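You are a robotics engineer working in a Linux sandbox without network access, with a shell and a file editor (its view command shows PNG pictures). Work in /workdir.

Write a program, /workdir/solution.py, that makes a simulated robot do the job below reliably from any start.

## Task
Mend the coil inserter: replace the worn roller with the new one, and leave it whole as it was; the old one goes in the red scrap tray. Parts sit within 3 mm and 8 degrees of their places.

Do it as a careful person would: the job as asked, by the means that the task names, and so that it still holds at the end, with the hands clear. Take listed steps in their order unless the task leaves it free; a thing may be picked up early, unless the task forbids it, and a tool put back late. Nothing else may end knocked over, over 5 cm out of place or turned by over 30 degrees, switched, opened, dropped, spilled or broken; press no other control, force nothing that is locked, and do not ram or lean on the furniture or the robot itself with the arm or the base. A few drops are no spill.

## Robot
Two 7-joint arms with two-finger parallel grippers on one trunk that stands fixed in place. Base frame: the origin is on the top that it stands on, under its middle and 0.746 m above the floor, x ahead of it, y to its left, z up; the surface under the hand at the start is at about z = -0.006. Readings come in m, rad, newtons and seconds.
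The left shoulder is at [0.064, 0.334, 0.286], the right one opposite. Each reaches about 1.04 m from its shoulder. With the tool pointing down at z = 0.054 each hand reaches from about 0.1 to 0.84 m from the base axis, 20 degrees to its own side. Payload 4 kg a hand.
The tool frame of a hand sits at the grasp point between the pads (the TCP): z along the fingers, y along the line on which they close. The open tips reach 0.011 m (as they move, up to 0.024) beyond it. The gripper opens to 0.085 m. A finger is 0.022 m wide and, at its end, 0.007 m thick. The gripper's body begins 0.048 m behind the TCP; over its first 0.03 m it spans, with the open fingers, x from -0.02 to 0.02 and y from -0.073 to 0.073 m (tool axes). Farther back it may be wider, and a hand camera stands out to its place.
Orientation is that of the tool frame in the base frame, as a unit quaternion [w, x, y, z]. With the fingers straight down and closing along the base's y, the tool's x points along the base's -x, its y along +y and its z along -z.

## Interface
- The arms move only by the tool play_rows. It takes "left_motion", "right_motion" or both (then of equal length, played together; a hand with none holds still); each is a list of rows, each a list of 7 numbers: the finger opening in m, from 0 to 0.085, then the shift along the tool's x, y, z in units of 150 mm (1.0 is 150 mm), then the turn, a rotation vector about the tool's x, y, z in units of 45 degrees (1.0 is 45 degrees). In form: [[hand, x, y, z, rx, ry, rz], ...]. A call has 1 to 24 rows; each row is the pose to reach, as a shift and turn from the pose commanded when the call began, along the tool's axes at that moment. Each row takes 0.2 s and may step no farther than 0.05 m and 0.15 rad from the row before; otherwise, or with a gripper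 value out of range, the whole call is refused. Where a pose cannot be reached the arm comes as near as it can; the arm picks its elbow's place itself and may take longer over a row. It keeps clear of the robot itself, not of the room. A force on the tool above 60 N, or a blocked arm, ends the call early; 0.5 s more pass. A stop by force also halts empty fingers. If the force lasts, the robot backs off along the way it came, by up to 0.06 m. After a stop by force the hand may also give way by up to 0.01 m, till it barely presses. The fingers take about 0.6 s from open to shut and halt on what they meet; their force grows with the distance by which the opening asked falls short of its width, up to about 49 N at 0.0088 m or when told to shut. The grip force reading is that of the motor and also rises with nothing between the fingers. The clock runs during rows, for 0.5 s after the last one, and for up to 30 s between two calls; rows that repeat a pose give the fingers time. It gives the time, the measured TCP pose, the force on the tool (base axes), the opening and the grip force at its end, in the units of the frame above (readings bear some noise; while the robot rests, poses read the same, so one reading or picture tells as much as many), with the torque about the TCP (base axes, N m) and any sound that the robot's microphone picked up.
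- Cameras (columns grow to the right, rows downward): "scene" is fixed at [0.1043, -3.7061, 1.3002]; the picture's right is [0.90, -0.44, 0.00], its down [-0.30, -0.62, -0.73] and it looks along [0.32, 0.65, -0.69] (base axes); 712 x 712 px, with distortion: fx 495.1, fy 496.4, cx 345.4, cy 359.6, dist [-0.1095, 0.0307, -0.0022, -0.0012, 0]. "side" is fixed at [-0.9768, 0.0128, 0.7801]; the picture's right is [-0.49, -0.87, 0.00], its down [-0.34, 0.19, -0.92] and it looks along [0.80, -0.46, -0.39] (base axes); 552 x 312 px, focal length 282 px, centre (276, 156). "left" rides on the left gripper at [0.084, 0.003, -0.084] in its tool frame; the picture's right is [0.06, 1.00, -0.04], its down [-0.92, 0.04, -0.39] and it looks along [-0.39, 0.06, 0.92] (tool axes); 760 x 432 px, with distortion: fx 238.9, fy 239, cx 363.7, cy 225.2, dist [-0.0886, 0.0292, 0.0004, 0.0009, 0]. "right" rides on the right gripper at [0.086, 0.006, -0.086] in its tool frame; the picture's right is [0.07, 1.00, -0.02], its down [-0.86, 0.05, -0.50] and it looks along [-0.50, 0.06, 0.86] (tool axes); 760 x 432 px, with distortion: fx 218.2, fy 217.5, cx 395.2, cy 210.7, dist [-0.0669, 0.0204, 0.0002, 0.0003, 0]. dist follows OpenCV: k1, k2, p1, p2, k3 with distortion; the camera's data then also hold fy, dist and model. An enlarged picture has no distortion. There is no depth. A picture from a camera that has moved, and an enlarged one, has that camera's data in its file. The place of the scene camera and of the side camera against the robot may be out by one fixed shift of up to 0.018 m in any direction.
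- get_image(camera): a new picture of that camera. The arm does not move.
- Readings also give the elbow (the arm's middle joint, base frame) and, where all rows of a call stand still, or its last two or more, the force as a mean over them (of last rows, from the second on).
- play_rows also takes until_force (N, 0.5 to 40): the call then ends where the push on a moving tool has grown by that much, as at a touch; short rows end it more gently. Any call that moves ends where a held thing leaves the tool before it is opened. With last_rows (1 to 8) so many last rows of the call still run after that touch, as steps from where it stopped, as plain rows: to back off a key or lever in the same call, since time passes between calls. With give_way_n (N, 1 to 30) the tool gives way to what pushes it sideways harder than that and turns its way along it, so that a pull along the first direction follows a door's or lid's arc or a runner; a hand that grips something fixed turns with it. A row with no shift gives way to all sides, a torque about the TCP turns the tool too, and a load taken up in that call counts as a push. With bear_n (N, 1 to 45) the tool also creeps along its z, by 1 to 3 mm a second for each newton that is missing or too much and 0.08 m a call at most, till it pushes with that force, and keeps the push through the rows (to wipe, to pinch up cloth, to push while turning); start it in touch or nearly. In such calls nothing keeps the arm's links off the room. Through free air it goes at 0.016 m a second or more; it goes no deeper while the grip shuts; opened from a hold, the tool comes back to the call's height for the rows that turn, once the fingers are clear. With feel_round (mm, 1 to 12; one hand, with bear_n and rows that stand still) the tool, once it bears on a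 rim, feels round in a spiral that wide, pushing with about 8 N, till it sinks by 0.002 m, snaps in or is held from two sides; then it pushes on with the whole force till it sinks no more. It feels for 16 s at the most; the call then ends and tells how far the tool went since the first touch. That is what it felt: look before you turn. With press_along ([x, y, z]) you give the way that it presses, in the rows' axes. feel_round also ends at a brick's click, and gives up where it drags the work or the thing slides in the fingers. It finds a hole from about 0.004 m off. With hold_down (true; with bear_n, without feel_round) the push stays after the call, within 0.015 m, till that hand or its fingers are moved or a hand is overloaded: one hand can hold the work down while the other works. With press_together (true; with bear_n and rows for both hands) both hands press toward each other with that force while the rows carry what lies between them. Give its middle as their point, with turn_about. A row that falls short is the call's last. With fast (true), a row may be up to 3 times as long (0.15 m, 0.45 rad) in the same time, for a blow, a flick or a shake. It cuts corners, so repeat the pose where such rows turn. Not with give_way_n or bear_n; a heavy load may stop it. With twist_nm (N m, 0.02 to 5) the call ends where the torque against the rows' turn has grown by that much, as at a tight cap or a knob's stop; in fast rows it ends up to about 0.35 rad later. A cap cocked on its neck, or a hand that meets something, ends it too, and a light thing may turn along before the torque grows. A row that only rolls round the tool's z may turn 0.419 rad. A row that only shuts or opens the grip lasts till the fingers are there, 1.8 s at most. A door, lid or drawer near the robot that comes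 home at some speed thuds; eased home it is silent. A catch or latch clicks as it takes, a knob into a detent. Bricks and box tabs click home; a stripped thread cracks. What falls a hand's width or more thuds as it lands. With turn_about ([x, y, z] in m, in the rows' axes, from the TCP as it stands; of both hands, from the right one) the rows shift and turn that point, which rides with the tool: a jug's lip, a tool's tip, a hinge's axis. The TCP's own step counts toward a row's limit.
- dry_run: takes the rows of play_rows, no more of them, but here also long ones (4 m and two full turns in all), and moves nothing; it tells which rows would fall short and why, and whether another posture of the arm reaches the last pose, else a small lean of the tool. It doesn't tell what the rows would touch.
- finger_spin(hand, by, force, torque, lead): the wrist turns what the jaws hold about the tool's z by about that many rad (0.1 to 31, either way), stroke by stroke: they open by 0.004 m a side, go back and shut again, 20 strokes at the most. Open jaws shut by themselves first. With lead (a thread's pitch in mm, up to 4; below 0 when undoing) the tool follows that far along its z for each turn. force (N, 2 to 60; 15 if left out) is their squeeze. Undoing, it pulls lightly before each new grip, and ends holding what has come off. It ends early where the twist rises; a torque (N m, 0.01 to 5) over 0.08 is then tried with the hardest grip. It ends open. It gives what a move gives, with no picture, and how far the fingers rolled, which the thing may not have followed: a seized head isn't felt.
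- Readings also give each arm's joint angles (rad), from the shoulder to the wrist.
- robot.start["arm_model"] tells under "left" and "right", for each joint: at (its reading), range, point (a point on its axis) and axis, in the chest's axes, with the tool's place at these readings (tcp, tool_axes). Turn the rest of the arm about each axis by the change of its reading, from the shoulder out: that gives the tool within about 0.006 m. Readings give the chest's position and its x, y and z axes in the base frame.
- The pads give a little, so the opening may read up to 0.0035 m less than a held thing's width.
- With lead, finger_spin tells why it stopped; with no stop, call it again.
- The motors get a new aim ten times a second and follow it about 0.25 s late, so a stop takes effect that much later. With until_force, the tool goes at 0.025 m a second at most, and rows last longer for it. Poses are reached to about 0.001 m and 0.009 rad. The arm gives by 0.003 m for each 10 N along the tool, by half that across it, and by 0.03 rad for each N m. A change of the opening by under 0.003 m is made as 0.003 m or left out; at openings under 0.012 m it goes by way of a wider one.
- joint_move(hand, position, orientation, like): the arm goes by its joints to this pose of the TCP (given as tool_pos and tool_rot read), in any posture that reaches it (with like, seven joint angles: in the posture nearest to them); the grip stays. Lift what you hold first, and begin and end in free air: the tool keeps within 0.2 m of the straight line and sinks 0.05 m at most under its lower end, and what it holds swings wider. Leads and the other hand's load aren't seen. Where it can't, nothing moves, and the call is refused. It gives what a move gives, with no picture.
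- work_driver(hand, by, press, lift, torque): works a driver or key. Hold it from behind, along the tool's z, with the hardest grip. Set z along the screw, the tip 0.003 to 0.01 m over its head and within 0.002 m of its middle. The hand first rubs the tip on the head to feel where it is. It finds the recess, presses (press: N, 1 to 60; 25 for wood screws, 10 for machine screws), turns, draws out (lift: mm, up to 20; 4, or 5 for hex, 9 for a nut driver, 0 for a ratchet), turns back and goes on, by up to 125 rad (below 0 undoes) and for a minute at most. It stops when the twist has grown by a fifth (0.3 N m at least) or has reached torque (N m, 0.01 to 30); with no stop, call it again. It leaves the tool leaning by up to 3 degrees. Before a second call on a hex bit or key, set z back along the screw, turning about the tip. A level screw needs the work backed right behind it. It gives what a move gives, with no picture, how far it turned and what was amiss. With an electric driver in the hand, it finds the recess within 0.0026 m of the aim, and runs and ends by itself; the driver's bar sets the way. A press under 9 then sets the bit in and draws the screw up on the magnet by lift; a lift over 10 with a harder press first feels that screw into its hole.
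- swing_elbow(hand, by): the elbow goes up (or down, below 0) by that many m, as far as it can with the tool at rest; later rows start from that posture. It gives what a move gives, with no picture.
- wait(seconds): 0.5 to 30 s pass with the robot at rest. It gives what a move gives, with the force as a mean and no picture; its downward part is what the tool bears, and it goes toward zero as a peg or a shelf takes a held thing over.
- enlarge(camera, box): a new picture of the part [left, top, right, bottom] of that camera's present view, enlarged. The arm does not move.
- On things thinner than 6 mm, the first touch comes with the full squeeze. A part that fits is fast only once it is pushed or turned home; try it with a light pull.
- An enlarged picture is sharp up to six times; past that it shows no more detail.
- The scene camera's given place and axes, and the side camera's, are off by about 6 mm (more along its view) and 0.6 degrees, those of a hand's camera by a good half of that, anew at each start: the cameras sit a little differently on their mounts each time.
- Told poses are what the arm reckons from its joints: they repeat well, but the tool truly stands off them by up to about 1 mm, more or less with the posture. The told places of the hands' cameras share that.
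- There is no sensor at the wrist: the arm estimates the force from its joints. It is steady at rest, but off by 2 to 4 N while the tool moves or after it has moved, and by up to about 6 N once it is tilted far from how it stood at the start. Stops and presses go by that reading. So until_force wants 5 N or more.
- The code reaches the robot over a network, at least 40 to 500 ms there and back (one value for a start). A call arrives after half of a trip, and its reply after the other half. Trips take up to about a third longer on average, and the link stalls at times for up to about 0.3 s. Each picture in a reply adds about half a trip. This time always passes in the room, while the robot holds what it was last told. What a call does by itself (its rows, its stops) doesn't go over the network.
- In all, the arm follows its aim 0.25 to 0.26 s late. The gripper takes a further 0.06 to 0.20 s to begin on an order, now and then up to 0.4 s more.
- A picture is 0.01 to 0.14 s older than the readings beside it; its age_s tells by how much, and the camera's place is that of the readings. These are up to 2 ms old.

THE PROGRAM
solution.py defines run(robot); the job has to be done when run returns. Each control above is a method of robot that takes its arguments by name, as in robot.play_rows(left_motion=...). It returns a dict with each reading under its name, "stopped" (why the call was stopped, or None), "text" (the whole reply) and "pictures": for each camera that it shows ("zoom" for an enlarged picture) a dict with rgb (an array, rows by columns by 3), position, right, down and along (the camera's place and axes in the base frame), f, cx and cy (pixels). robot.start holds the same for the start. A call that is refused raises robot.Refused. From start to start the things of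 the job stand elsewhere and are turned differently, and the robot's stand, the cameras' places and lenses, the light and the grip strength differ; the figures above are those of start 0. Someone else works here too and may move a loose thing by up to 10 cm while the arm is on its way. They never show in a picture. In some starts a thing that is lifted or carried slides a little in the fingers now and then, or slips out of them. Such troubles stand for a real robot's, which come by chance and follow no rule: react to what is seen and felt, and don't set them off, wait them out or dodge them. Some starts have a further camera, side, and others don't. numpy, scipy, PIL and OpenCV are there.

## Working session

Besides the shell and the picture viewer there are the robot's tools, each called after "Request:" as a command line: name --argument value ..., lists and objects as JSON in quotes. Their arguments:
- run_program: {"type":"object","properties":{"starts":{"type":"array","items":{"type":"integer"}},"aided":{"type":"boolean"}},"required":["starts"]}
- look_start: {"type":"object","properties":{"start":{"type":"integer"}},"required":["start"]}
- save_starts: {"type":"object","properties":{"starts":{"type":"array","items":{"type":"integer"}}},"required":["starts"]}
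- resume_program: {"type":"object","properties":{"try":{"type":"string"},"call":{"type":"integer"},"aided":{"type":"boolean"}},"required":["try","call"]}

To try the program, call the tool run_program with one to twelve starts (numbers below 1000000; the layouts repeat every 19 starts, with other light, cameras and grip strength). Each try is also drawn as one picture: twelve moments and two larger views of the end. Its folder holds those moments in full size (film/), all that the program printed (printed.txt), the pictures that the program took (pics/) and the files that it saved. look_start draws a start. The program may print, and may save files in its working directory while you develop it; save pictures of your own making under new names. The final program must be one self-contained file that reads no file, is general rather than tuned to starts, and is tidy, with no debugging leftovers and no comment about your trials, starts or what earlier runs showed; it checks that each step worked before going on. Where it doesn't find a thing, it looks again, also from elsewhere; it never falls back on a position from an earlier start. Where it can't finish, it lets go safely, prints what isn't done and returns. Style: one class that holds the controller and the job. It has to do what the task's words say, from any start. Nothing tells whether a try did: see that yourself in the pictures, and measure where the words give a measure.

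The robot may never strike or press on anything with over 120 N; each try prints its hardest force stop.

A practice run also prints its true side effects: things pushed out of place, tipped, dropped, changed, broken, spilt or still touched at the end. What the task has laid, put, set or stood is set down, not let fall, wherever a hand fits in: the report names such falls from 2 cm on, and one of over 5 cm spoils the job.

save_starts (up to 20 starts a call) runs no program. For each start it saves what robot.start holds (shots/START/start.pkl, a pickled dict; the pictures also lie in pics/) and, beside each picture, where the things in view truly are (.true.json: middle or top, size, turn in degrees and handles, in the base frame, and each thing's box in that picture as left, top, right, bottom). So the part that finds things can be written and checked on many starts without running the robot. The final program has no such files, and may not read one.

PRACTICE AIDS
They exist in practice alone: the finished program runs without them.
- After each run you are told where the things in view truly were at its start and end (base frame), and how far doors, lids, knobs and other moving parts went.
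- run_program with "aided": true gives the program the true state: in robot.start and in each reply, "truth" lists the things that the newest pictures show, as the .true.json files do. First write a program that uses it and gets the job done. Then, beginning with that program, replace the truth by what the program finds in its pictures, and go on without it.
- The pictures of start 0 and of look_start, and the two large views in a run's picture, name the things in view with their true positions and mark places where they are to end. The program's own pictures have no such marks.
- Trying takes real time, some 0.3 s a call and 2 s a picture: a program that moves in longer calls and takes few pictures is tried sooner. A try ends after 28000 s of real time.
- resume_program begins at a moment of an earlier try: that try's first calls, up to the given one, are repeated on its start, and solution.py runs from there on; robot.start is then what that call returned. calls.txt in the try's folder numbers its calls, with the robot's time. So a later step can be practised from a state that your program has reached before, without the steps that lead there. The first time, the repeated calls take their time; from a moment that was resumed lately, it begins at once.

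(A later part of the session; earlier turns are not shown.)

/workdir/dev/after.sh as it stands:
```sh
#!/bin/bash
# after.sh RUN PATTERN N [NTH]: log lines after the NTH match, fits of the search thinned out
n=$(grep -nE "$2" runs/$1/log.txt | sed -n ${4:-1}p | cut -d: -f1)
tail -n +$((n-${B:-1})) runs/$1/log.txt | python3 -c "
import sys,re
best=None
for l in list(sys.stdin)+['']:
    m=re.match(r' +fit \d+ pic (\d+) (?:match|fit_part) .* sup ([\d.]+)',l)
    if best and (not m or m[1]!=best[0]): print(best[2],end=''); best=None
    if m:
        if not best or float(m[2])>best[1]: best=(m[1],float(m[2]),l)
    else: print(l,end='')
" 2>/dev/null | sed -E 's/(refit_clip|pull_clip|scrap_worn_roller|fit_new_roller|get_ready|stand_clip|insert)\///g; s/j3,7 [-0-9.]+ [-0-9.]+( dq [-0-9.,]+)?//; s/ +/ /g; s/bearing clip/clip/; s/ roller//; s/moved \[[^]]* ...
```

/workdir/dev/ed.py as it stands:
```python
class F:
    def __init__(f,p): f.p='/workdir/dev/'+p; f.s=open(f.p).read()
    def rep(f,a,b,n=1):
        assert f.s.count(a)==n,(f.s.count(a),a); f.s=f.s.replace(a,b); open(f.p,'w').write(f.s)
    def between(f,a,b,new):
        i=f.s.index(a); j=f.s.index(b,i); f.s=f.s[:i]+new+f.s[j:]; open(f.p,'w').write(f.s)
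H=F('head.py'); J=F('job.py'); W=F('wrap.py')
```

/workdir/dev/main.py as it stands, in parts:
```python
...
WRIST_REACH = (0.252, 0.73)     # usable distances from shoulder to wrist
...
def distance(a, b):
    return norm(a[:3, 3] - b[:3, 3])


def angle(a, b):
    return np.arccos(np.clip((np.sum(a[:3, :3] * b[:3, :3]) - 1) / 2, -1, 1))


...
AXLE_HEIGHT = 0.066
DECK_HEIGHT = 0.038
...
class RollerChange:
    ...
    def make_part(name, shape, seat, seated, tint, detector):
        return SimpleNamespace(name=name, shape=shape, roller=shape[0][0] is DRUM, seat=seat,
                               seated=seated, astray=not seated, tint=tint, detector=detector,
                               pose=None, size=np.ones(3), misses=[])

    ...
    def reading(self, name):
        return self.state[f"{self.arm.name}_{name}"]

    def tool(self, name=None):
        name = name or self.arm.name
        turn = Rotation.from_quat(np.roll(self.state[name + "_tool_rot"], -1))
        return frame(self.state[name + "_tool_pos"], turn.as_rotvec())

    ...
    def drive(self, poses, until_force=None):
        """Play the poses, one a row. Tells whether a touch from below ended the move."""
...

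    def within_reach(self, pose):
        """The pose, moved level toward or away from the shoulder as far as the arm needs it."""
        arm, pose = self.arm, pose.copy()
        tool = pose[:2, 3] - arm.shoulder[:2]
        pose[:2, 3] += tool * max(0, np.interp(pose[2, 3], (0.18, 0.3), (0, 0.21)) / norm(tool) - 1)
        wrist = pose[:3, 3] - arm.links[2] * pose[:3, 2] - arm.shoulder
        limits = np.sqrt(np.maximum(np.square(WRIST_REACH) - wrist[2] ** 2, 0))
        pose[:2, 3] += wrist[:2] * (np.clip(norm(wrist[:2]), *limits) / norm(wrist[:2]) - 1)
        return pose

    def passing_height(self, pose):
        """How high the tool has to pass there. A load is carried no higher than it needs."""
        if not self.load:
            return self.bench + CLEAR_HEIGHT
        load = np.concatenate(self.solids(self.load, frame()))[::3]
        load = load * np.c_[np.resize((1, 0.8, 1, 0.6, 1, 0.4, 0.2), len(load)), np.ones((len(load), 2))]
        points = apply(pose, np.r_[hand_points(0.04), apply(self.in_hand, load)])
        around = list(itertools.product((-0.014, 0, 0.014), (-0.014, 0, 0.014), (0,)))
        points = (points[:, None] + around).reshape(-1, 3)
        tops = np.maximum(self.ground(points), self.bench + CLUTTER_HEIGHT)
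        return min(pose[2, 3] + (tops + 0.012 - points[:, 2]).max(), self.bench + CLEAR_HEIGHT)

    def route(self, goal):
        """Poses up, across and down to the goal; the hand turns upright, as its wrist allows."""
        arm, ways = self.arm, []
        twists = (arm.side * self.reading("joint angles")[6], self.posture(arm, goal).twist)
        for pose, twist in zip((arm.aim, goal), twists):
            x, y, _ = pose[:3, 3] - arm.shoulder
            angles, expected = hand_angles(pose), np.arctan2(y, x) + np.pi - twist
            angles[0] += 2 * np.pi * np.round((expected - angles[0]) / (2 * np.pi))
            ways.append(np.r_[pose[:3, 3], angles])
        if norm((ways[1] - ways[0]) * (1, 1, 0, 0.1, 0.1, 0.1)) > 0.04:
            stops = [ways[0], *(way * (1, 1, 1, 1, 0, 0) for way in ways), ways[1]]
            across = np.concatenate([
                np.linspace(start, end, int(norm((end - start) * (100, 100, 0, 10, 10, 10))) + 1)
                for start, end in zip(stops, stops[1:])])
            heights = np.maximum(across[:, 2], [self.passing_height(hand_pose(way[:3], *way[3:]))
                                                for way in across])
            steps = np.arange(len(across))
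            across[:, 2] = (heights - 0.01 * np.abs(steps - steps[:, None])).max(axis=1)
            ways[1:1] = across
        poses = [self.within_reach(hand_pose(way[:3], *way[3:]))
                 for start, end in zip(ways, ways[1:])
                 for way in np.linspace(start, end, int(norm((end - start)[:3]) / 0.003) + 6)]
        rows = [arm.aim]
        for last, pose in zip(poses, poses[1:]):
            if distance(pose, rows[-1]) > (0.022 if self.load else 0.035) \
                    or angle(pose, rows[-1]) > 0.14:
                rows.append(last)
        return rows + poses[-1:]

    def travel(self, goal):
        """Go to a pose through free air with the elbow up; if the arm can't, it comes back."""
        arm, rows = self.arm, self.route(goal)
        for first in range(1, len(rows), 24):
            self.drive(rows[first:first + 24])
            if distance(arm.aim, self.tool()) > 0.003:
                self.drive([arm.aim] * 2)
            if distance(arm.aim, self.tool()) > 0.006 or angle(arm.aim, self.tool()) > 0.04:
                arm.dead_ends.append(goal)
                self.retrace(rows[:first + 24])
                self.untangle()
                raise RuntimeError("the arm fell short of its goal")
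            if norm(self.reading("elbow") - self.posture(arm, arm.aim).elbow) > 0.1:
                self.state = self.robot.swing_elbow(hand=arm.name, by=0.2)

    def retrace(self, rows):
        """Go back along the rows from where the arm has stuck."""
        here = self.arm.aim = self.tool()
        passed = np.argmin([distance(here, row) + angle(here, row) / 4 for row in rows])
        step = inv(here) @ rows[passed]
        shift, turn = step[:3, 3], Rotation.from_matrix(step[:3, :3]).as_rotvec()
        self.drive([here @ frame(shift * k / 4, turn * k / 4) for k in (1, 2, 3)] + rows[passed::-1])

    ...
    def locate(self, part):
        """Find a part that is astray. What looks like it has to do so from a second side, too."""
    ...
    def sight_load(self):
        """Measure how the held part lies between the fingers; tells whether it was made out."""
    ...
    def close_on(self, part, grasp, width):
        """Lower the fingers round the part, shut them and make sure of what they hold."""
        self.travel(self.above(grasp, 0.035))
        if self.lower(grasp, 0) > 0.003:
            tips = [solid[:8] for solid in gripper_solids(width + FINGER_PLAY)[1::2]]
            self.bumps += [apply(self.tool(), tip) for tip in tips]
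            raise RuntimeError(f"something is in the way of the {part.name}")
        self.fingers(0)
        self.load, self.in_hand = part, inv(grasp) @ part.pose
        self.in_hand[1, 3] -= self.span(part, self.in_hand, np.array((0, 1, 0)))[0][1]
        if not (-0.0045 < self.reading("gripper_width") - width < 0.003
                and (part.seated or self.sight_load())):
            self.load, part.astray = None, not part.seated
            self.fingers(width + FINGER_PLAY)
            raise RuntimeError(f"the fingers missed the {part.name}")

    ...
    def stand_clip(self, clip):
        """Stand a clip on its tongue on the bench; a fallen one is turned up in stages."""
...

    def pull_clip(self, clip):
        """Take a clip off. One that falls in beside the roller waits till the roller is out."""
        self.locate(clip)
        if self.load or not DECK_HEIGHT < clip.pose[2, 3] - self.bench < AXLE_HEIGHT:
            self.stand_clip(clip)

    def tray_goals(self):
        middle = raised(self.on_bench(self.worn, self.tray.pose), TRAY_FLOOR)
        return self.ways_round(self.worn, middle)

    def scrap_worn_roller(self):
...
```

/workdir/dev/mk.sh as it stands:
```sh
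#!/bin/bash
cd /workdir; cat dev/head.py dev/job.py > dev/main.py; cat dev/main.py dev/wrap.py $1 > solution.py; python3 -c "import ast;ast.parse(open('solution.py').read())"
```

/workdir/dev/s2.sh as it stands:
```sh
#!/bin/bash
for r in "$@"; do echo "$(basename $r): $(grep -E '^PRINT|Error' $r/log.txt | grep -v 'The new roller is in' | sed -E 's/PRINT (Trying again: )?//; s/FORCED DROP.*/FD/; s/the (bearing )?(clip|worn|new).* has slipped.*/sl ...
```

```bash
cd /workdir && grep -E "TRUTH new|new roller sup" runs/018_start38/log.txt | cut -c1-170 | sed -n '1p;30,60p'; B=18 W=170 dev/after.sh 018_start38 "in the way of the new" 8;  grep -E "TRUTH new" runs/018_start49/log.txt;  B=18 W=170 dev/after.sh 018_start49 "in the way of the new" 8; grep -m2 -o "row 1 (.*" runs/018_start38/log.txt | cut -c1-300; grep -E "^(112|114|134|109|107|103) " runs/018_start38/log.txt | cut -c1-200; python3 dev/ov.py 2 runs/018_start38 78 88 runs/018_start49 70 73
```

```text
      TRUTH new roller [0.176, -0.231, 0.011] 147.0 0
    fit 78 pic 36 fit_part new roller sup 0.67 vis 0.77 [ 0.2056 -0.2484  0.0123] moved [-1.8  1.9 -0.8] 0.3deg  ERR [ 29.6 -17.4   1.3]
    fit 79 pic 36 fit_part new roller sup 0.58 vis 0.91 [ 0.147  -0.211   0.0121] moved [ 0.2  0.4 -1. ] 0.4deg  ERR [-29.   20.    1.1]
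    fit 80 pic 36 fit_part new roller sup 0.62 vis 0.68 [ 0.2221 -0.2589  0.0122] moved [-0.5  1.  -0.9] 0.3deg  ERR [ 46.1 -27.9   1.2]
    fit 81 pic 36 fit_part new roller sup 0.52 vis 0.83 [ 0.1323 -0.2016  0.012 ] moved [ 0.6  0.  -1.1] 0.5deg  ERR [-43.7  29.4   1. ]
      TRUTH new roller [0.102, -0.2, 0.011] 151.0 15
    fit 82 pic 37 fit_part new roller sup 0.28 vis 1.00 [ 0.1705 -0.2357  0.0156] moved [-6.3 -5.9  2.5] 4.2deg  ERR [ 68.5 -35.7   4.6]
    fit 83 pic 37 fit_part new roller sup 0.23 vis 0.93 [ 0.1889 -0.247   0.0121] moved [-3.1 -7.6 -1. ] 4.1deg  ERR [ 86.9 -47.    1.1]
    fit 84 pic 37 fit_part new roller sup 0.02 vis 1.00 [ 0.1658 -0.2188  0.0104] moved [ 4.2  1.3 -2.7] 1.4deg  ERR [ 63.8 -18.8  -0.6]
    fit 85 pic 37 fit_part new roller sup 0.17 vis 0.76 [ 0.2041 -0.2553  0.0123] moved [-3.1 -6.2 -0.8] 4.0deg  ERR [102.1 -55.3   1.3]
    fit 86 pic 37 fit_part new roller sup 0.00 vis 0.90 [ 0.1466 -0.2099  0.013 ] moved [ 0.2  0.5 -0.1] 0.7deg  ERR [44.6 -9.9  2. ]
    fit 87 pic 37 fit_part new roller sup 0.06 vis 0.67 [ 0.221  -0.2641  0.0122] moved [-1.4 -5.4 -0.9] 4.2deg  ERR [119.  -64.1   1.2]
    fit 88 pic 37 fit_part new roller sup 0.58 vis 0.85 [ 0.1267 -0.2126  0.0127] moved [ -4.6 -11.8  -0.4] 4.6deg  ERR [ 24.7 -12.6   1.7]
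    fit 89 pic 39 fit_part new roller sup 0.96 vis 1.00 [ 0.102  -0.2009  0.0126] moved [ 2.7 -1.5 -8.7] 1.2deg  ERR [-0.  -0.9  1.6]
    fit 90 pic 39 fit_part new roller sup 0.94 vis 1.00 [ 0.1018 -0.2008  0.0122] moved [ 2.6 -1.5 -9.1] 17.8deg  ERR [-0.2 -0.8  1.2]
    fit 91 pic 39 fit_part new roller sup 0.94 vis 1.00 [ 0.102  -0.2009  0.0131] moved [ 2.8 -1.5 -8.2] 16.0deg  ERR [ 0.  -0.9  2.1]
    fit 92 pic 39 fit_part new roller sup 0.48 vis 1.00 [ 0.1035 -0.2009  0.019 ] moved [ 4.3 -1.6 -2.3] 9.6deg  ERR [ 1.5 -0.9  8. ]
    fit 93 pic 39 fit_part new roller sup 0.72 vis 1.00 [ 0.105  -0.2024  0.0151] moved [ 5.8 -3.1 -6.1] 22.0deg  ERR [ 3.  -2.4  4.1]
    fit 94 pic 39 fit_part new roller sup 0.87 vis 1.00 [ 0.1022 -0.201   0.013 ] moved [-12.3   5.  -38.3] 1.3deg  ERR [ 0.2 -1.   2. ]
    fit 95 pic 39 fit_part new roller sup 0.80 vis 1.00 [ 0.104  -0.2019  0.0134] moved [-10.5   4.1 -37.9] 15.9deg  ERR [ 2.  -1.9  2.4]
    fit 96 pic 39 fit_part new roller sup 0.61 vis 0.96 [ 0.1206 -0.211   0.0152] moved [  6.1  -5.  -36. ] 14.6deg  ERR [ 18.6 -11.    4.2]
    fit 97 pic 39 fit_part new roller sup 0.45 vis 1.00 [ 0.1081 -0.2015  0.0345] moved [ -6.4   4.5 -16.7] 6.8deg  ERR [ 6.1 -1.5 23.5]
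    fit 98 pic 39 fit_part new roller sup 0.54 vis 1.00 [ 0.1085 -0.2033  0.0231] moved [ -6.    2.7 -28.2] 18.9deg  ERR [ 6.5 -3.3 12.1]
    fit 99 pic 39 fit_part new roller sup 0.39 vis 1.00 [ 0.1179 -0.2031  0.0661] moved [-11.9   9.6 -15.1] 1.9deg  ERR [15.9 -3.1 55.1]
    fit 100 pic 39 fit_part new roller sup 0.39 vis 0.86 [ 0.1185 -0.2011  0.0846] moved [-11.3  11.6   3.4] 3.8deg  ERR [16.5 -1.1 73.6]
    fit 101 pic 39 fit_part new roller sup 0.45 vis 1.00 [ 0.1216 -0.2121  0.0623] moved [ -8.2   0.6 -19. ] 3.6deg  ERR [ 19.6 -12.1  51.3]
    fit 102 pic 39 fit_part new roller sup 0.43 vis 0.92 [ 0.1141 -0.208   0.0552] moved [-15.7   4.8 -26. ] 6.2deg  ERR [12.1 -8.  44.2]
    fit 103 pic 39 fit_part new roller sup 0.33 vis 1.00 [ 0.1298 -0.2118  0.0493] moved [ -0.    0.9 -32. ] 15.0deg  ERR [ 27.8 -11.8  38.3]
    fit 104 pic 40 fit_part new roller sup 0.90 vis 1.00 [ 0.1022 -0.2007  0.0123] moved [-0.   0.3 -0.8] 0.1deg  ERR [ 0.2 -0.7  1.3]
    fit 105 pic 40 fit_part new roller sup 0.90 vis 1.00 [ 0.1022 -0.2007  0.0123] moved [-0.   0.3 -0.8] 0.1deg  ERR [ 0.2 -0.7  1.3]
    fit 106 pic 40 fit_part new roller sup 0.90 vis 1.00 [ 0.1022 -0.2007  0.0123] moved [ 0.2  0.2 -0.8] 0.1deg  ERR [ 0.2 -0.7  1.3]
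    fit 107 pic 40 fit_part new roller sup 0.90 vis 1.00 [ 0.1022 -0.2007  0.0123] moved [-0.1  0.3 -0.8] 0.1deg  ERR [ 0.2 -0.7  1.3]
 fit 70 pic 35 fit_part worn sup 0.57 vis 0.97 [0.3438 -0.3548 0.0077] 1.2deg ERR [-21.2 -14.8 -6.3] g0.87
91 136s take/switch_to/stand_by/travel r [0.135, -0.5459, 0.3663] [-160 0 0] F [1 0 0] w 0.0853 g0 
92 138s take/switch_to/stand_by/travel swing_elbow r [0.1351, -0.5459, 0.3658] [-160 0 0] F [0 0 -1] w 0.0853 g0 
93 143s take/travel l [0.188, -0.2141, 0.1084] [147 12 0] F [0 0 3] w 0.0423 g0 
 fit 75 pic 36 fit_part new sup 0.88 vis 1.00 [0.1761 -0.2297 0.0118] 0.5deg ERR [0.1 1.3 0.8]
95 144s take/close_on/travel l [0.1828, -0.2205, 0.0632] [148 12 0] F [0 0 2] w 0.0423 g0 
96 146s take/close_on/lower l [0.1795, -0.2251, 0.0435] [148 12 0] F [-2 0 3] w 0.0423 g0 {'stopped': 'TOUCH'}
97 147s take/close_on/lower l [0.1781, -0.2277, 0.043] [147 13 0] F [1 0 2] w 0.0429 g0 {'stopped': 'TOUCH'}
      TRUTH new roller [0.206, 0.227, 0.012] 17.0 139
      TRUTH new roller [0.312, -0.028, 0.057] 103.0 147
82 148s take/switch_to/stand_by/travel l [0.1574, 0.5217, 0.3581] [161 0 0] F [0 -2 -1] w 0.0851 g0 
83 151s take/switch_to/stand_by/travel swing_elbow l [0.1575, 0.5216, 0.3579] [161 0 0] F [0 -2 -1] w 0.0851 g0 
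84 152s take/switch_to/stand_by/travel l [0.1363, 0.547, 0.366] [160 0 0] F [0 -1 0] w 0.0851 g0 
85 154s take/switch_to/stand_by/travel swing_elbow l [0.1365, 0.5468, 0.3657] [160 0 0] F [0 0 0] w 0.0851 g0 
86 160s take/travel r [0.199, 0.1532, 0.1657] [-163 0 0] F [2 1 -3] w 0.043 g0 
87 161s take/travel r [0.1983, 0.1527, 0.1658] [-163 0 0] F [1 0 -3] w 0.043 g0 
88 163s take/travel r [0.205, 0.2285, 0.1125] [-163 0 0] F [4 2 0] w 0.043 g0 
89 164s take/travel r [0.205, 0.2286, 0.1128] [-163 0 0] F [4 2 0] w 0.043 g0 
row 1 (row 1: the arm would meet the robot's body; short by 0.023 m and 0.017 rad)"}
row 1 (row 1: the arm would meet the robot's body; short by 0.023 m and 0.017 rad)"}
103 161s fit_new_roller/locate/hover/travel  r [0.176, -0.2872, 0.2523] [135   0   0] F [ 0 -2  1] w 0.0853 g0 j3,7 -3.1 -1.0 dq -3.2,0.8,-3.1,0.0,0.0,0.0,0.2 {'right hand out of reach, approached as 
107 172s fit_new_roller/locate/hover/travel/untangle joint_move r [0.1754, -0.2858, 0.2531] [135   0   0] F [ 1 -2 -1] w 0.0853 g0 j3,7 -0.0 -1.1 dq -0.1,-0.0,-0.0,0.0,-0.0,0.0,0.1 
109 174s fit_new_roller/locate/hover/travel  r [0.1773, -0.2298, 0.2273] [150   0   0] F [ 0 -1  1] w 0.0853 g0 j3,7 -0.2 -1.1 dq -0.3,-0.0,-0.2,0.0,-0.1,0.0,0.1 
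112 178s fit_new_roller/locate/hover/travel  r [0.1023, -0.2005, 0.2272] [180   0   0] F [ 1 -3  0] w 0.0853 g0 j3,7 -0.3 -1.0 dq -0.6,-0.0,-0.3,-0.0,-0.1,0.0,0.3 
114 179s fit_new_roller/insert/take/switch_to/stand_by/travel  r [0.1031, -0.2114, 0.2313] [-180    0    0] F [ 1 -1  1] w 0.0853 g0 j3,7 -0.3 -0.9 dq -0.5,-0.0,-0.3,-0.0,-0.1,0.0,0.3 {'right hand out
134 202s fit_new_roller/insert/take/switch_to/stand_by/travel  r [0.1342, -0.5472, 0.3654] [-160    0    0] F [ 0 -1  0] w 0.0853 g0 j3,7 0.8 0.6 dq 1.8,-0.5,0.8,0.0,0.5,0.3,-0.9 
```

View /workdir/pics/v1.png

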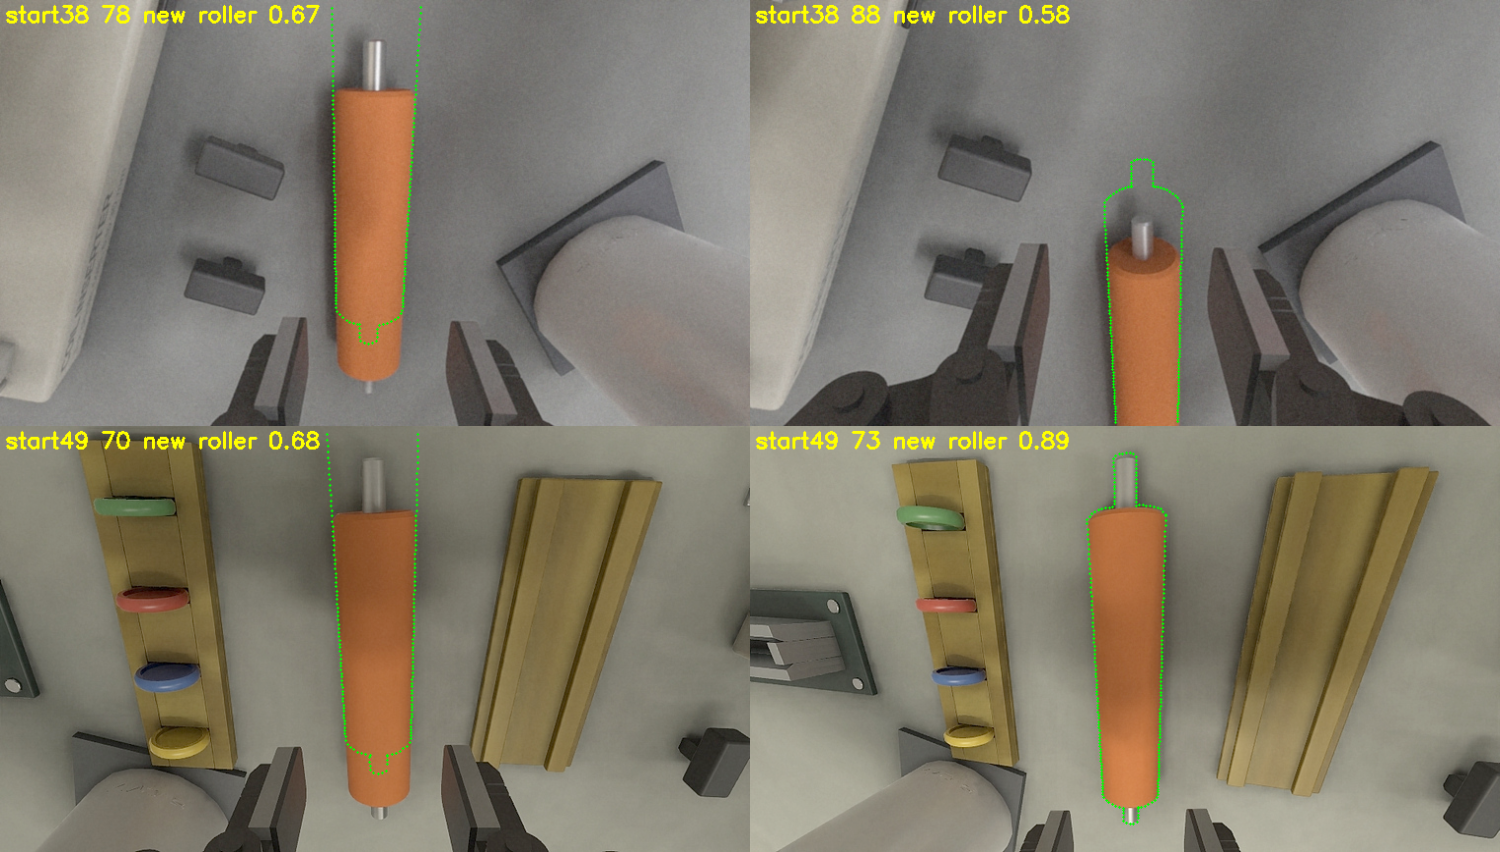

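```bash
cd /workdir && grep -E "^(8[0-9]|9[0-9]|10[0-9]) " runs/018_start49/log.txt | sed -E 's/(refit_clip|pull_clip|scrap_worn_roller|fit_new_roller|get_ready|stand_clip|insert)\///g' | cut -c1-260; grep -B7 -A3 "fell short" runs/018_start53/log.txt | grep -v " fit " | sed -E 's/(refit_clip|pull_clip|scrap_worn_roller|fit_new_roller|get_ready|stand_clip|insert)\///g' | cut -c1-330
```

```text
82 148s take/switch_to/stand_by/travel  l [0.1574, 0.5217, 0.3581] [161   0   0] F [ 0 -2 -1] w 0.0851 g0 j3,7 0.8 0.3 dq 1.8,-0.5,0.8,0.0,0.5,0.3,-1.1 
83 151s take/switch_to/stand_by/travel swing_elbow l [0.1575, 0.5216, 0.3579] [161   0   0] F [ 0 -2 -1] w 0.0851 g0 j3,7 0.6 1.1 dq 0.8,-0.1,0.6,0.0,0.2,0.0,-0.3 
84 152s take/switch_to/stand_by/travel  l [0.1363, 0.547, 0.366] [160   0   0] F [ 0 -1  0] w 0.0851 g0 j3,7 0.7 1.3 dq 0.9,-0.1,0.7,0.0,0.2,0.0,-0.3 
85 154s take/switch_to/stand_by/travel swing_elbow l [0.1365, 0.5468, 0.3657] [160   0   0] F [0 0 0] w 0.0851 g0 j3,7 0.5 1.4 dq 0.7,-0.0,0.5,0.0,0.1,0.0,-0.2 
86 160s take/travel  r [0.199, 0.1532, 0.1657] [-163    0    0] F [ 2  1 -3] w 0.043 g0 j3,7 -2.6 -0.7 dq -2.9,-1.2,-2.6,0.0,-0.3,0.0,0.3 
87 161s take/travel  r [0.1983, 0.1527, 0.1658] [-163    0    0] F [ 1  0 -3] w 0.043 g0 j3,7 -2.6 -0.7 dq -2.9,-1.2,-2.6,0.0,-0.3,0.0,0.3 
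88 163s take/travel  r [0.205, 0.2285, 0.1125] [-163    0    0] F [4 2 0] w 0.043 g0 j3,7 -2.6 -0.7 dq -2.9,-1.7,-2.6,0.0,-0.4,0.1,0.3 
89 164s take/travel  r [0.205, 0.2286, 0.1128] [-163    0    0] F [4 2 0] w 0.043 g0 j3,7 -2.6 -0.7 dq -2.9,-1.7,-2.6,0.0,-0.4,0.1,0.3 
91 166s take/close_on/travel  r [0.2054, 0.2294, 0.0677] [-163    0    0] F [ 1  1 -2] w 0.043 g0 j3,7 -2.6 -0.7 dq -2.9,-1.8,-2.6,0.0,-0.5,0.1,0.4 
92 167s take/close_on/travel  r [0.2054, 0.2293, 0.0676] [-163    0    0] F [ 1  1 -2] w 0.043 g0 j3,7 -2.6 -0.7 dq -2.9,-1.8,-2.6,0.0,-0.5,0.1,0.4 
93 170s take/close_on/lower  r [0.2061, 0.2296, 0.0331] [-163    0    0] F [ 2  2 -2] w 0.043 g0 j3,7 -2.6 -0.6 dq -2.9,-1.9,-2.6,0.0,-0.5,0.1,0.4 
94 173s back_off/rise  r [0.2052, 0.2289, 0.1608] [-163    0    0] F [ 0  2 -2] w 0.043 g0 j3,7 -2.6 -0.7 dq -2.9,-1.6,-2.6,0.0,-0.4,0.1,0.3 
95 175s take/travel  r [0.1726, 0.1962, 0.1082] [-162  -12    0] F [ 0  3 -1] w 0.043 g0 j3,7 -2.6 -0.4 dq -2.9,-1.3,-2.6,0.0,-0.5,0.1,0.4 
97 176s take/close_on/travel  r [0.1706, 0.2047, 0.0623] [-162  -12    0] F [2 2 0] w 0.043 g0 j3,7 -2.7 -0.4 dq -2.9,-1.5,-2.7,0.0,-0.5,0.1,0.5 
98 179s take/close_on/lower  r [0.1692, 0.212, 0.0283] [-162  -12    0] F [ 1  2 -1] w 0.043 g0 j3,7 -2.7 -0.3 dq -2.9,-1.7,-2.7,0.0,-0.6,0.2,0.5 
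99 181s take/close_on/fingers  r [0.1693, 0.2118, 0.0284] [-163  -12    0] F [ 1  1 -1] w 0.0336 g38 j3,7 -2.7 -0.3 dq -2.9,-1.7,-2.7,0.0,-0.6,0.2,0.5 
101 183s take/rise  r [0.1688, 0.2117, 0.052] [-162  -12    0] F [ 2 -1 -5] w 0.0336 g38 j3,7 -2.6 -0.3 dq -2.9,-1.6,-2.6,0.0,-0.6,0.2,0.5 
102 188s carry/travel  r [0.3197, -0.0648, 0.1426] [-77   2   0] F [ 2  1 -4] w 0.0336 g37 j3,7 -2.6 1.3 dq -2.8,-0.8,-2.6,0.0,-0.3,0.0,0.4 
105 190s bring_down/travel  r [0.3193, -0.0667, 0.1132] [-77   2   0] F [ 3  2 -4] w 0.0336 g38 j3,7 -2.6 1.4 dq -2.8,-0.9,-2.6,0.0,-0.4,0.0,0.4 
106 194s bring_down/lower  r [0.3195, -0.0665, 0.074] [-77   2   0] F [ 3  0 -2] w 0.0336 g38 j3,7 -2.7 1.5 dq -2.9,-1.0,-2.7,0.0,-0.5,0.1,0.5 {'stopped': 'TOUCH'}
107 195s release/fingers  r [0.3196, -0.0664, 0.074] [-77   2   0] F [ 2 -1  0] w 0.0416 g0 j3,7 -2.7 1.5 dq -2.9,-1.0,-2.7,0.0,-0.5,0.1,0.5 
108 197s release/rise  r [0.3182, -0.0665, 0.1034] [-77   2   0] F [ 1  0 -2] w 0.0416 g0 j3,7 -2.6 1.4 dq -2.8,-0.9,-2.6,0.0,-0.4,0.0,0.5 
109 198s release/rise  r [0.3164, -0.0677, 0.1541] [-77   2   0] F [ 0  1 -2] w 0.0605 g0 j3,7 -2.5 1.4 dq -2.7,-0.7,-2.5,0.0,-0.3,0.0,0.4 
140 260s take/switch_to/stand_by/travel  l [0.1374, 0.5418, 0.3717] [160  -1   0] F [-1  0  0] w 0.06 g0 j3,7 -2.3 0.4 dq -1.2,1.0,-2.3,-0.0,0.6,0.3,-1.1 
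141 261s take/switch_to/stand_by/travel  l [0.1378, 0.5415, 0.3717] [160  -1   0] F [-1  1  0] w 0.06 g0 j3,7 -2.3 0.4 dq -1.2,1.0,-2.3,-0.0,0.6,0.3,-1.1 
142 266s take/switch_to/stand_by/travel/retrace  l [0.2845, -0.0329, 0.2259] [106   0   0] F [0 0 0] w 0.06 g0 j3,7 -2.6 0.5 dq -2.8,-0.8,-2.6,-0.0,-0.2,0.0,0.3 
143 268s take/switch_to/stand_by/travel/retrace  l [0.3167, -0.1634, 0.1932] [93  0 -1] F [ 1  1 -1] w 0.06 g0 j3,7 -2.6 0.7 dq -2.9,-1.4,-2.6,-0.0,-0.4,0.1,0.3 
144 269s take/switch_to/stand_by/travel/untangle/rise  l [0.3162, -0.1628, 0.2282] [93  0  0] F [-1  0  0] w 0.06 g0 j3,7 -2.6 0.7 dq -2.9,-1.4,-2.6,-0.0,-0.4,0.1,0.3 
145 278s take/switch_to/stand_by/travel/untangle joint_move l [0.316, -0.1626, 0.2282] [93  0  0] F [-2  1 -1] w 0.06 g0 j3,7 -0.0 0.4 dq -0.0,-0.0,-0.0,0.0,0.0,-0.0,0.0 
PRINT Trying again: the arm fell short of its goal
146 279s back_off/rise  l [0.3164, -0.1627, 0.2292] [93  0  0] F [-1  1 -2] w 0.06 g0 j3,7 -0.0 0.4 dq -0.0,-0.0,-0.0,0.0,0.0,-0.0,0.0 
147 284s take/switch_to/stand_by/travel  l [0.1393, 0.5452, 0.3655] [160   0   0] F [-2  0  0] w 0.06 g0 j3,7 0.8 0.7 dq 1.7,-0.4,0.8,0.0,0.5,0.2,-0.9 
148 288s take/switch_to/stand_by/travel swing_elbow l [0.1401, 0.545, 0.3654] [160   0   0] F [0 0 2] w 0.06 g0 j3,7 0.2 1.5 dq 0.3,-0.0,0.2,-0.0,0.1,-0.0,-0.1 
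```

```bash
cd /workdir/dev && cat > /tmp/e.py <<'EOF'
from ed import *
J.rep('''            if distance(arm.aim, self.tool()) > 0.003:
                self.drive([arm.aim] * 2)
            if distance(arm.aim, self.tool()) > 0.006 or angle(arm.aim, self.tool()) > 0.04:
''','''            if not self.arrive():
''')
J.rep('''    def retrace(self, rows):''','''    def arrive(self):
        """Let the tool settle at its aim and take up a small error; tells whether it is there."""
        goal = self.arm.aim
        if distance(goal, self.tool()) > 0.0025:
            self.drive([goal] * 2)
        if 0.0025 < distance(goal, self.tool()) < 0.012 and angle(goal, self.tool()) < 0.1:
            self.arm.aim = self.tool()
            self.drive([goal] * 2)
        return distance(goal, self.tool()) < 0.006 and angle(goal, self.tool()) < 0.04

    def retrace(self, rows):''')
J.between('''    def within_reach(self, pose):''','''    def passing_height''','''    def within_reach(self, pose):
        """The pose, moved level toward or away from the shoulder as far as the arm needs it."""
        arm, pose = self.arm, pose.copy()
        wrist = pose[:3, 3] - arm.links[2] * pose[:3, 2] - arm.shoulder
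        limits = np.sqrt(np.maximum(np.square(WRIST_REACH) - wrist[2] ** 2, 0))
        pose[:2, 3] += wrist[:2] * (np.clip(norm(wrist[:2]), *limits) / norm(wrist[:2]) - 1)
        return pose

    def round_base(self, track):
        """A level track, bent to keep away from the arm's own base between its ends."""
        spokes = track - self.arm.shoulder[:2]
        radii = norm(spokes, axis=1)
        room = np.min([radii[end] + norm(track - track[end], axis=1) for end in (0, -1)], axis=0)
        return track + spokes * np.maximum(np.minimum(room, 0.21) / radii - 1, 0)[:, None]

''')
J.rep('''                for start, end in zip(stops, stops[1:])])
''','''                for start, end in zip(stops, stops[1:])])
            across[:, :2] = self.round_base(across[:, :2])
''')
J.rep('''pose=None, size=np.ones(3), misses=[])''','''pose=None, size=np.ones(3), misses=[], doubted=False)''')
J.rep('''        """Lower the fingers round the part, shut them and make sure of what they hold."""
''','''        """Lower the fingers round the part, shut them and make sure of what they hold.

        A part that can't be made out in them is sought afresh; after that its width has to do.
        """
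''')
J.rep('''        if not (-0.0045 < self.reading("gripper_width") - width < 0.003
                and (part.seated or self.sight_load())):
''','''        fits = -0.0045 < self.reading("gripper_width") - width < 0.003
        part.doubted = fits and not (part.seated or self.sight_load() or part.doubted)
        if part.doubted or not fits:
''')
J.between('''    def pull_clip(self, clip):''','''    def tray_goals''','''    def pull_clip(self, clip):
        """Take a clip off. One that falls in by the roller or out of sight is left till later."""
        try:
            self.locate(clip)
        except LookupError:
            return
        if self.load or not DECK_HEIGHT < clip.pose[2, 3] - self.bench < AXLE_HEIGHT:
            self.stand_clip(clip)

''')
EOF
PYTHONPATH=. python3 /tmp/e.py && ./mk.sh && echo ok
```

```text
ok
```

Request:
run_program --starts '[57,58,59,60,61,62,63,64,65,66]' --aided true

```text
start 57: the program ran to its end; ended at 448 s after 250 calls; force stops 0; side effects: none; picture: runs/019_start57/film.png
truly, at the start (base frame, m): new roller middle [0.176, -0.231, 0.011], turned 147.0 degrees; bearing clip middle [0.248, -0.077, 0.074], turned -57.0 degrees; bearing clip middle [0.335, -0.21, 0.074], turned -57.0 degrees; worn roller middle [0.291, -0.143, 0.055], turned -57.0 degrees; scrap tray top [0.365, -0.34, -0.002], turned -49.0 degrees; roller leaflet middle [0.437, 0.075, 0.119], turned -61.0 degrees; red scrap tray middle [0.365, -0.34, 0.007], turned -49.0 degrees
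truly, at the end (base frame, m): new roller middle [0.292, -0.143, 0.055], turned 123.0 degrees; bearing clip middle [0.248, -0.077, 0.074], turned -56.0 degrees; bearing clip middle [0.335, -0.21, 0.074], turned -57.0 degrees; worn roller middle [0.363, -0.341, 0.014], turned -139.0 degrees; scrap tray top [0.365, -0.34, -0.002], turned -49.0 degrees; disc binding leaflet middle [0.214, 0.452, 0.119], turned -57.0 degrees; roller leaflet middle [0.437, 0.075, 0.119], turned -61.0 degrees; green binding disc middle [0.106, 0.184, 0.012], turned 33.0 degrees; red binding disc middle [0.075, 0.163, 0.012], turned 33.0 degrees; blue binding disc middle [0.044, 0.143, 0.012], turned 33.0 degrees
The new roller is in, both clips are hom

start 58: the program ran to its end; ended at 307 s after 212 calls; force stops 0; side effects: none; picture: runs/019_start58/film.png
truly, at the start (base frame, m): new roller middle [0.319, 0.153, 0.013], turned 16.0 degrees; bearing clip middle [0.343, -0.039, 0.081], turned -95.0 degrees; bearing clip middle [0.329, -0.208, 0.081], turned -95.0 degrees; worn roller middle [0.336, -0.124, 0.061], turned -95.0 degrees; scrap tray top [0.267, -0.337, -0.001], turned -117.0 degrees; roller leaflet middle [0.583, -0.225, 0.118], turned -94.0 degrees; red scrap tray middle [0.267, -0.337, 0.008], turned -117.0 degrees; banded greyboard pack middle [0.528, -0.635, 0.021], turned -115.0 degrees; banded greyboard pack middle [0.529, -0.632, 0.003], turned -111.0 degrees; green binding disc middle [0.395, 0.248, 0.015], turned -5.0 degrees; red binding disc middle [0.355, 0.251, 0.015], turned -5.0 degrees
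truly, at the end (base frame, m): new roller middle [0.335, -0.123, 0.061], turned 85.0 degrees; bearing clip middle [0.343, -0.039, 0.081], turned -95.0 degrees; bearing clip middle [0.329, -0.208, 0.081], turned -94.0 degrees; worn roller middle [0.267, -0.339, 0.016], turned -27.0 degrees; scrap tray top [0.268, -0.338, -0.001], turned -117.0 degrees; punched pocket notebook middle [0.361, 0.581, 0.047], turned -5.0 degrees; red scrap tray middle [0.268, -0.338, 0.008], turned -117.0 degrees
The new roller is in, both clips are hom

start 59: the program ran to its end; ended at 485 s after 293 calls; force stops 0; side effects: none; picture: runs/019_start59/film.png
truly, at the start (base frame, m): new roller middle [0.105, -0.115, 0.009], turned 73.0 degrees; bearing clip middle [0.327, -0.08, 0.073], turned -45.0 degrees; bearing clip middle [0.439, -0.193, 0.073], turned -45.0 degrees; worn roller middle [0.383, -0.136, 0.054], turned -45.0 degrees; scrap tray top [0.46, -0.345, -0.004], turned -64.0 degrees; roller leaflet middle [0.538, 0.048, 0.123], turned -47.0 degrees; red scrap tray middle [0.46, -0.345, 0.007], turned -64.0 degrees
truly, at the end (base frame, m): new roller middle [0.383, -0.137, 0.054], turned 135.0 degrees; bearing clip middle [0.327, -0.08, 0.073], turned -45.0 degrees; bearing clip middle [0.439, -0.193, 0.073], turned 135.0 degrees; worn roller middle [0.459, -0.34, 0.013], turned 27.0 degrees; scrap tray top [0.46, -0.345, -0.004], turned -64.0 degrees; disc binding leaflet middle [0.189, 0.432, 0.123], turned -45.0 degrees; green binding disc middle [0.137, 0.148, 0.011], turned 45.0 degrees; red binding disc middle [0.11, 0.122, 0.011], turned 45.0 degrees; blue binding disc middle [0.083, 0.095, 0.011], turned 45.0 degrees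; roller leaflet middle [0.538, 0.048, 0.123], turned -47.0 degrees
The new roller is in, both clips are hom

start 60: the program ran to its end; ended at 439 s after 215 calls; force stops 0; side effects: none; picture: runs/019_start60/film.png
truly, at the start (base frame, m): new roller middle [0.169, -0.001, 0.015], turned -174.0 degrees; bearing clip middle [0.321, -0.022, 0.08], turned -89.0 degrees; bearing clip middle [0.324, -0.184, 0.08], turned -89.0 degrees; worn roller middle [0.322, -0.103, 0.061], turned -89.0 degrees; scrap tray top [0.283, -0.341, 0.002], turned -88.0 degrees; roller leaflet middle [0.585, -0.145, 0.138], turned -88.0 degrees; red scrap tray middle [0.283, -0.341, 0.013], turned -88.0 degrees; green binding disc middle [0.341, 0.273, 0.016], turned 1.0 degrees; red binding disc middle [0.304, 0.272, 0.016], turned 1.0 degrees
truly, at the end (base frame, m): new roller middle [0.322, -0.102, 0.061], turned -89.0 degrees; bearing clip middle [0.321, -0.022, 0.08], turned -89.0 degrees; bearing clip middle [0.324, -0.184, 0.08], turned -89.0 degrees; worn roller middle [0.286, -0.342, 0.019], turned -178.0 degrees; scrap tray top [0.283, -0.341, 0.002], turned -88.0 degrees; punched pocket notebook middle [0.281, 0.602, 0.047], turned 1.0 degrees; red scrap tray middle [0.283, -0.341, 0.013], turned -88.0 degrees
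The new roller is in, both clips are hom

start 61: the program ran to its end; ended at 248 s after 165 calls; force stops 0; side effects: none; picture: runs/019_start61/film.png
truly, at the start (base frame, m): new roller middle [0.241, 0.007, 0.014], turned -99.0 degrees; bearing clip middle [0.328, 0.035, 0.081], turned -80.0 degrees; bearing clip middle [0.358, -0.129, 0.081], turned -80.0 degrees; worn roller middle [0.343, -0.047, 0.061], turned -80.0 degrees; scrap tray top [0.338, -0.303, 0.001], turned -77.0 degrees; roller leaflet middle [0.602, 0.009, 0.137], turned -79.0 degrees; red scrap tray middle [0.338, -0.303, 0.011], turned -77.0 degrees; banded greyboard pack middle [0.652, -0.508, 0.024], turned -29.0 degrees; green binding disc middle [0.304, 0.327, 0.016], turned 10.0 degrees; banded greyboard pack middle [0.649, -0.506, 0.006], turned -25.0 degrees; red binding disc middle [0.265, 0.32, 0.016], turned 10.0 degrees; blue binding disc middle [0.227, 0.313, 0.016], turned 10.0 degrees
truly, at the end (base frame, m): new roller middle [0.343, -0.047, 0.061], turned -79.0 degrees; bearing clip middle [0.328, 0.035, 0.081], turned -79.0 degrees; bearing clip middle [0.358, -0.129, 0.081], turned -79.0 degrees; worn roller middle [0.337, -0.304, 0.018], turned -167.0 degrees; scrap tray top [0.338, -0.303, 0.001], turned -77.0 degrees
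The new roller is in, both clips are hom

start 62: the program ran to its end; ended at 290 s after 177 calls; force stops 0; side effects: none; picture: runs/019_start62/film.png
truly, at the start (base frame, m): new roller middle [0.427, 0.1, 0.016], turned 128.0 degrees; bearing clip middle [0.353, -0.042, 0.08], turned -97.0 degrees; bearing clip middle [0.334, -0.198, 0.08], turned -97.0 degrees; worn roller middle [0.343, -0.12, 0.061], turned -97.0 degrees; scrap tray top [0.274, -0.301, 0.003], turned -91.0 degrees; banded greyboard pack middle [0.487, -0.589, 0.027], turned -110.0 degrees; roller leaflet middle [0.588, -0.179, 0.129], turned -98.0 degrees; banded greyboard pack middle [0.488, -0.586, 0.009], turned -106.0 degrees; red scrap tray middle [0.274, -0.301, 0.013], turned -91.0 degrees; green binding disc middle [0.421, 0.249, 0.021], turned -7.0 degrees; red binding disc middle [0.378, 0.254, 0.021], turned -7.0 degrees; blue binding disc middle [0.336, 0.259, 0.021], turned -7.0 degrees; disc binding leaflet middle [0.668, 0.384, 0.129], turned -97.0 degrees; yellow binding disc middle [0.293, 0.264, 0.021], turned -7.0 degrees
truly, at the end (base frame, m): new roller middle [0.343, -0.12, 0.061], turned 83.0 degrees; bearing clip middle [0.353, -0.042, 0.08], turned -97.0 degrees; bearing clip middle [0.334, -0.198, 0.08], turned -96.0 degrees; worn roller middle [0.274, -0.297, 0.02], turned 179.0 degrees; scrap tray top [0.274, -0.301, 0.003], turned -91.0 degrees; punched pocket notebook middle [0.397, 0.583, 0.056], turned -7.0 degrees
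The new roller is in, both clips are hom

start 63: the program ran to its end; ended at 264 s after 173 calls; force stops 0; side effects: none; picture: runs/019_start63/film.png
truly, at the start (base frame, m): new roller middle [0.401, 0.199, 0.016], turned -23.0 degrees; bearing clip middle [0.331, 0.021, 0.081], turned -87.0 degrees; bearing clip middle [0.341, -0.14, 0.081], turned -87.0 degrees; worn roller middle [0.336, -0.059, 0.062], turned -87.0 degrees; scrap tray top [0.287, -0.222, 0.003], turned -93.0 degrees; roller leaflet middle [0.564, -0.09, 0.133], turned -88.0 degrees; green binding disc middle [0.339, 0.316, 0.018], turned 3.0 degrees; red binding disc middle [0.301, 0.314, 0.018], turned 3.0 degrees; red scrap tray middle [0.287, -0.222, 0.014], turned -93.0 degrees; blue binding disc middle [0.263, 0.311, 0.018], turned 3.0 degrees; yellow binding disc middle [0.226, 0.31, 0.018], turned 3.0 degrees
truly, at the end (base frame, m): new roller middle [0.336, -0.059, 0.062], turned -87.0 degrees; bearing clip middle [0.331, 0.021, 0.081], turned -87.0 degrees; bearing clip middle [0.341, -0.14, 0.081], turned -89.0 degrees; worn roller middle [0.285, -0.224, 0.02], turned -4.0 degrees; scrap tray top [0.287, -0.222, 0.003], turned -93.0 degrees; punched pocket notebook middle [0.262, 0.642, 0.048], turned 3.0 degrees; yellow binding disc middle [0.226, 0.31, 0.018], turned 3.0 degrees; blue binding disc middle [0.263, 0.311, 0.018], turned 3.0 degrees
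The new roller is in, both clips are hom

start 64: the program ran to its end; ended at 325 s after 168 calls; force stops 0; side effects: none; picture: runs/019_start64/film.png
truly, at the start (base frame, m): new roller middle [0.253, 0.011, 0.013], turned -79.0 degrees; bearing clip middle [0.346, 0.02, 0.077], turned -88.0 degrees; bearing clip middle [0.352, -0.141, 0.077], turned -88.0 degrees; worn roller middle [0.349, -0.06, 0.058], turned -88.0 degrees; scrap tray top [0.301, -0.284, -0.001], turned -75.0 degrees; roller leaflet middle [0.567, 0.025, 0.135], turned -91.0 degrees; banded greyboard pack middle [0.582, -0.53, 0.023], turned -131.0 degrees; banded greyboard pack middle [0.584, -0.527, 0.005], turned -127.0 degrees; red scrap tray middle [0.301, -0.284, 0.009], turned -75.0 degrees; green binding disc middle [0.36, 0.315, 0.015], turned 2.0 degrees; red binding disc middle [0.322, 0.314, 0.015], turned 2.0 degrees
truly, at the end (base frame, m): new roller middle [0.348, -0.06, 0.058], turned -88.0 degrees; bearing clip middle [0.346, 0.02, 0.077], turned -88.0 degrees; bearing clip middle [0.352, -0.141, 0.077], turned -88.0 degrees; worn roller middle [0.3, -0.288, 0.016], turned -165.0 degrees; scrap tray top [0.301, -0.284, -0.001], turned -75.0 degrees; punched pocket notebook middle [0.289, 0.643, 0.046], turned 2.0 degrees; blue binding disc middle [0.284, 0.312, 0.015], turned 2.0 degrees
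The new roller is in, both clips are hom

start 65: the program ran to its end; ended at 423 s after 236 calls; force stops 0; side effects: none; picture: runs/019_start65/film.png
truly, at the start (base frame, m): new roller middle [0.166, 0.07, 0.017], turned -34.0 degrees; bearing clip middle [0.363, 0.023, 0.088], turned -88.0 degrees; bearing clip middle [0.37, -0.154, 0.088], turned -88.0 degrees; worn roller middle [0.366, -0.065, 0.067], turned -88.0 degrees; scrap tray top [0.378, -0.306, 0.002], turned -116.0 degrees; roller leaflet middle [0.579, 0.044, 0.129], turned -85.0 degrees; red scrap tray middle [0.378, -0.306, 0.011], turned -116.0 degrees; banded greyboard pack middle [0.611, -0.547, 0.027], turned -107.0 degrees; banded greyboard pack middle [0.611, -0.543, 0.008], turned -103.0 degrees; green binding disc middle [0.382, 0.311, 0.018], turned 2.0 degrees
truly, at the end (base frame, m): new roller middle [0.366, -0.066, 0.067], turned -88.0 degrees; bearing clip middle [0.363, 0.023, 0.088], turned 92.0 degrees; bearing clip middle [0.37, -0.154, 0.088], turned -87.0 degrees; worn roller middle [0.38, -0.306, 0.02], turned -26.0 degrees; scrap tray top [0.378, -0.306, 0.002], turned -116.0 degrees; punched pocket notebook middle [0.308, 0.638, 0.051], turned 2.0 degrees; yellow binding disc middle [0.261, 0.306, 0.018], turned 2.0 degrees
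The new roller is in, both clips are hom

start 66: the program ran to its end; ended at 267 s after 178 calls; force stops 0; side effects: none; picture: runs/019_start66/film.png
truly, at the start (base frame, m): new roller middle [0.287, 0.124, 0.02], turned 14.0 degrees; bearing clip middle [0.341, 0.029, 0.082], turned -76.0 degrees; bearing clip middle [0.381, -0.137, 0.082], turned -76.0 degrees; worn roller middle [0.361, -0.054, 0.062], turned -76.0 degrees; scrap tray top [0.331, -0.251, -0.001], turned 96.0 degrees; roller leaflet middle [0.602, 0.029, 0.121], turned -77.0 degrees; red scrap tray middle [0.331, -0.251, 0.009], turned 96.0 degrees; banded greyboard pack middle [0.692, -0.481, 0.022], turned -77.0 degrees; green binding disc middle [0.302, 0.317, 0.016], turned 14.0 degrees; banded greyboard pack middle [0.691, -0.477, 0.005], turned -73.0 degrees; red binding disc middle [0.262, 0.307, 0.016], turned 14.0 degrees; blue binding disc middle [0.223, 0.298, 0.016], turned 14.0 degrees
truly, at the end (base frame, m): new roller middle [0.361, -0.053, 0.062], turned 104.0 degrees; bearing clip middle [0.341, 0.029, 0.082], turned -78.0 degrees; bearing clip middle [0.381, -0.137, 0.082], turned -76.0 degrees; worn roller middle [0.336, -0.244, 0.017], turned 5.0 degrees; scrap tray top [0.331, -0.251, -0.001], turned 96.0 degrees; punched pocket notebook middle [0.164, 0.624, 0.049], turned 14.0 degrees; yellow binding disc middle [0.184, 0.288, 0.016], turned 14.0 degrees
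The new roller is in, both clips are hom
```

```bash
cd /workdir && dev/s2.sh runs/019*; for r in runs/019*; do echo $r $(tail -1 $r/log.txt) $(ls $r/p[0-9]*.jpg | wc -l) $(grep -E "heard" $r/log.txt | sed -E "s/.*F \[ *[-0-9]+ +[-0-9]+ +([-0-9]+)\].*'heard': '([^']*)'.*/\2@\1/" | tr '\n' ' '); done
```

```text
019_start57:  the fingers missed the bearing clip x2; the arm fell short of its goal x4;
019_start58:  the clip doesn't snap in;
019_start59:  the clip doesn't snap in; the bearing clip is not where it was;
019_start60:  the fingers missed the bearing clip;
019_start61: 
019_start62:  something is in the way of the new roller; the new roller is not where it was;
019_start63: 
019_start64: 
019_start65:  slip-new; the bearing clip is not where it was; slip-clip;
019_start66: 
runs/019_start57 cpu 24.160055474 64 pop@0 pop@0 snap@20 snap@27
runs/019_start58 cpu 14.140598932 52 pop@0 pop@0 snap@29 snap@35
runs/019_start59 cpu 20.523470787 76 pop@0 pop@-1 snap@21 snap@17
runs/019_start60 cpu 18.034708046 56 pop@0 pop@-1 snap@32 snap@30
runs/019_start61 cpu 12.702033978 42 pop@-1 pop@-1 snap@22 snap@29
runs/019_start62 cpu 19.846348901 51 pop@1 pop@-1 snap@15 snap@29
runs/019_start63 cpu 15.759483221 46 pop@-1 pop@0 snap@25 snap@34
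runs/019_start64 cpu 16.034560821 47 pop@1 pop@1 snap@32 snap@30
runs/019_start65 cpu 25.375688245 67 pop@0 pop@0 snap@31 snap@34
runs/019_start66 cpu 13.405378035 49 pop@0 pop@1 snap@30 snap@34
```

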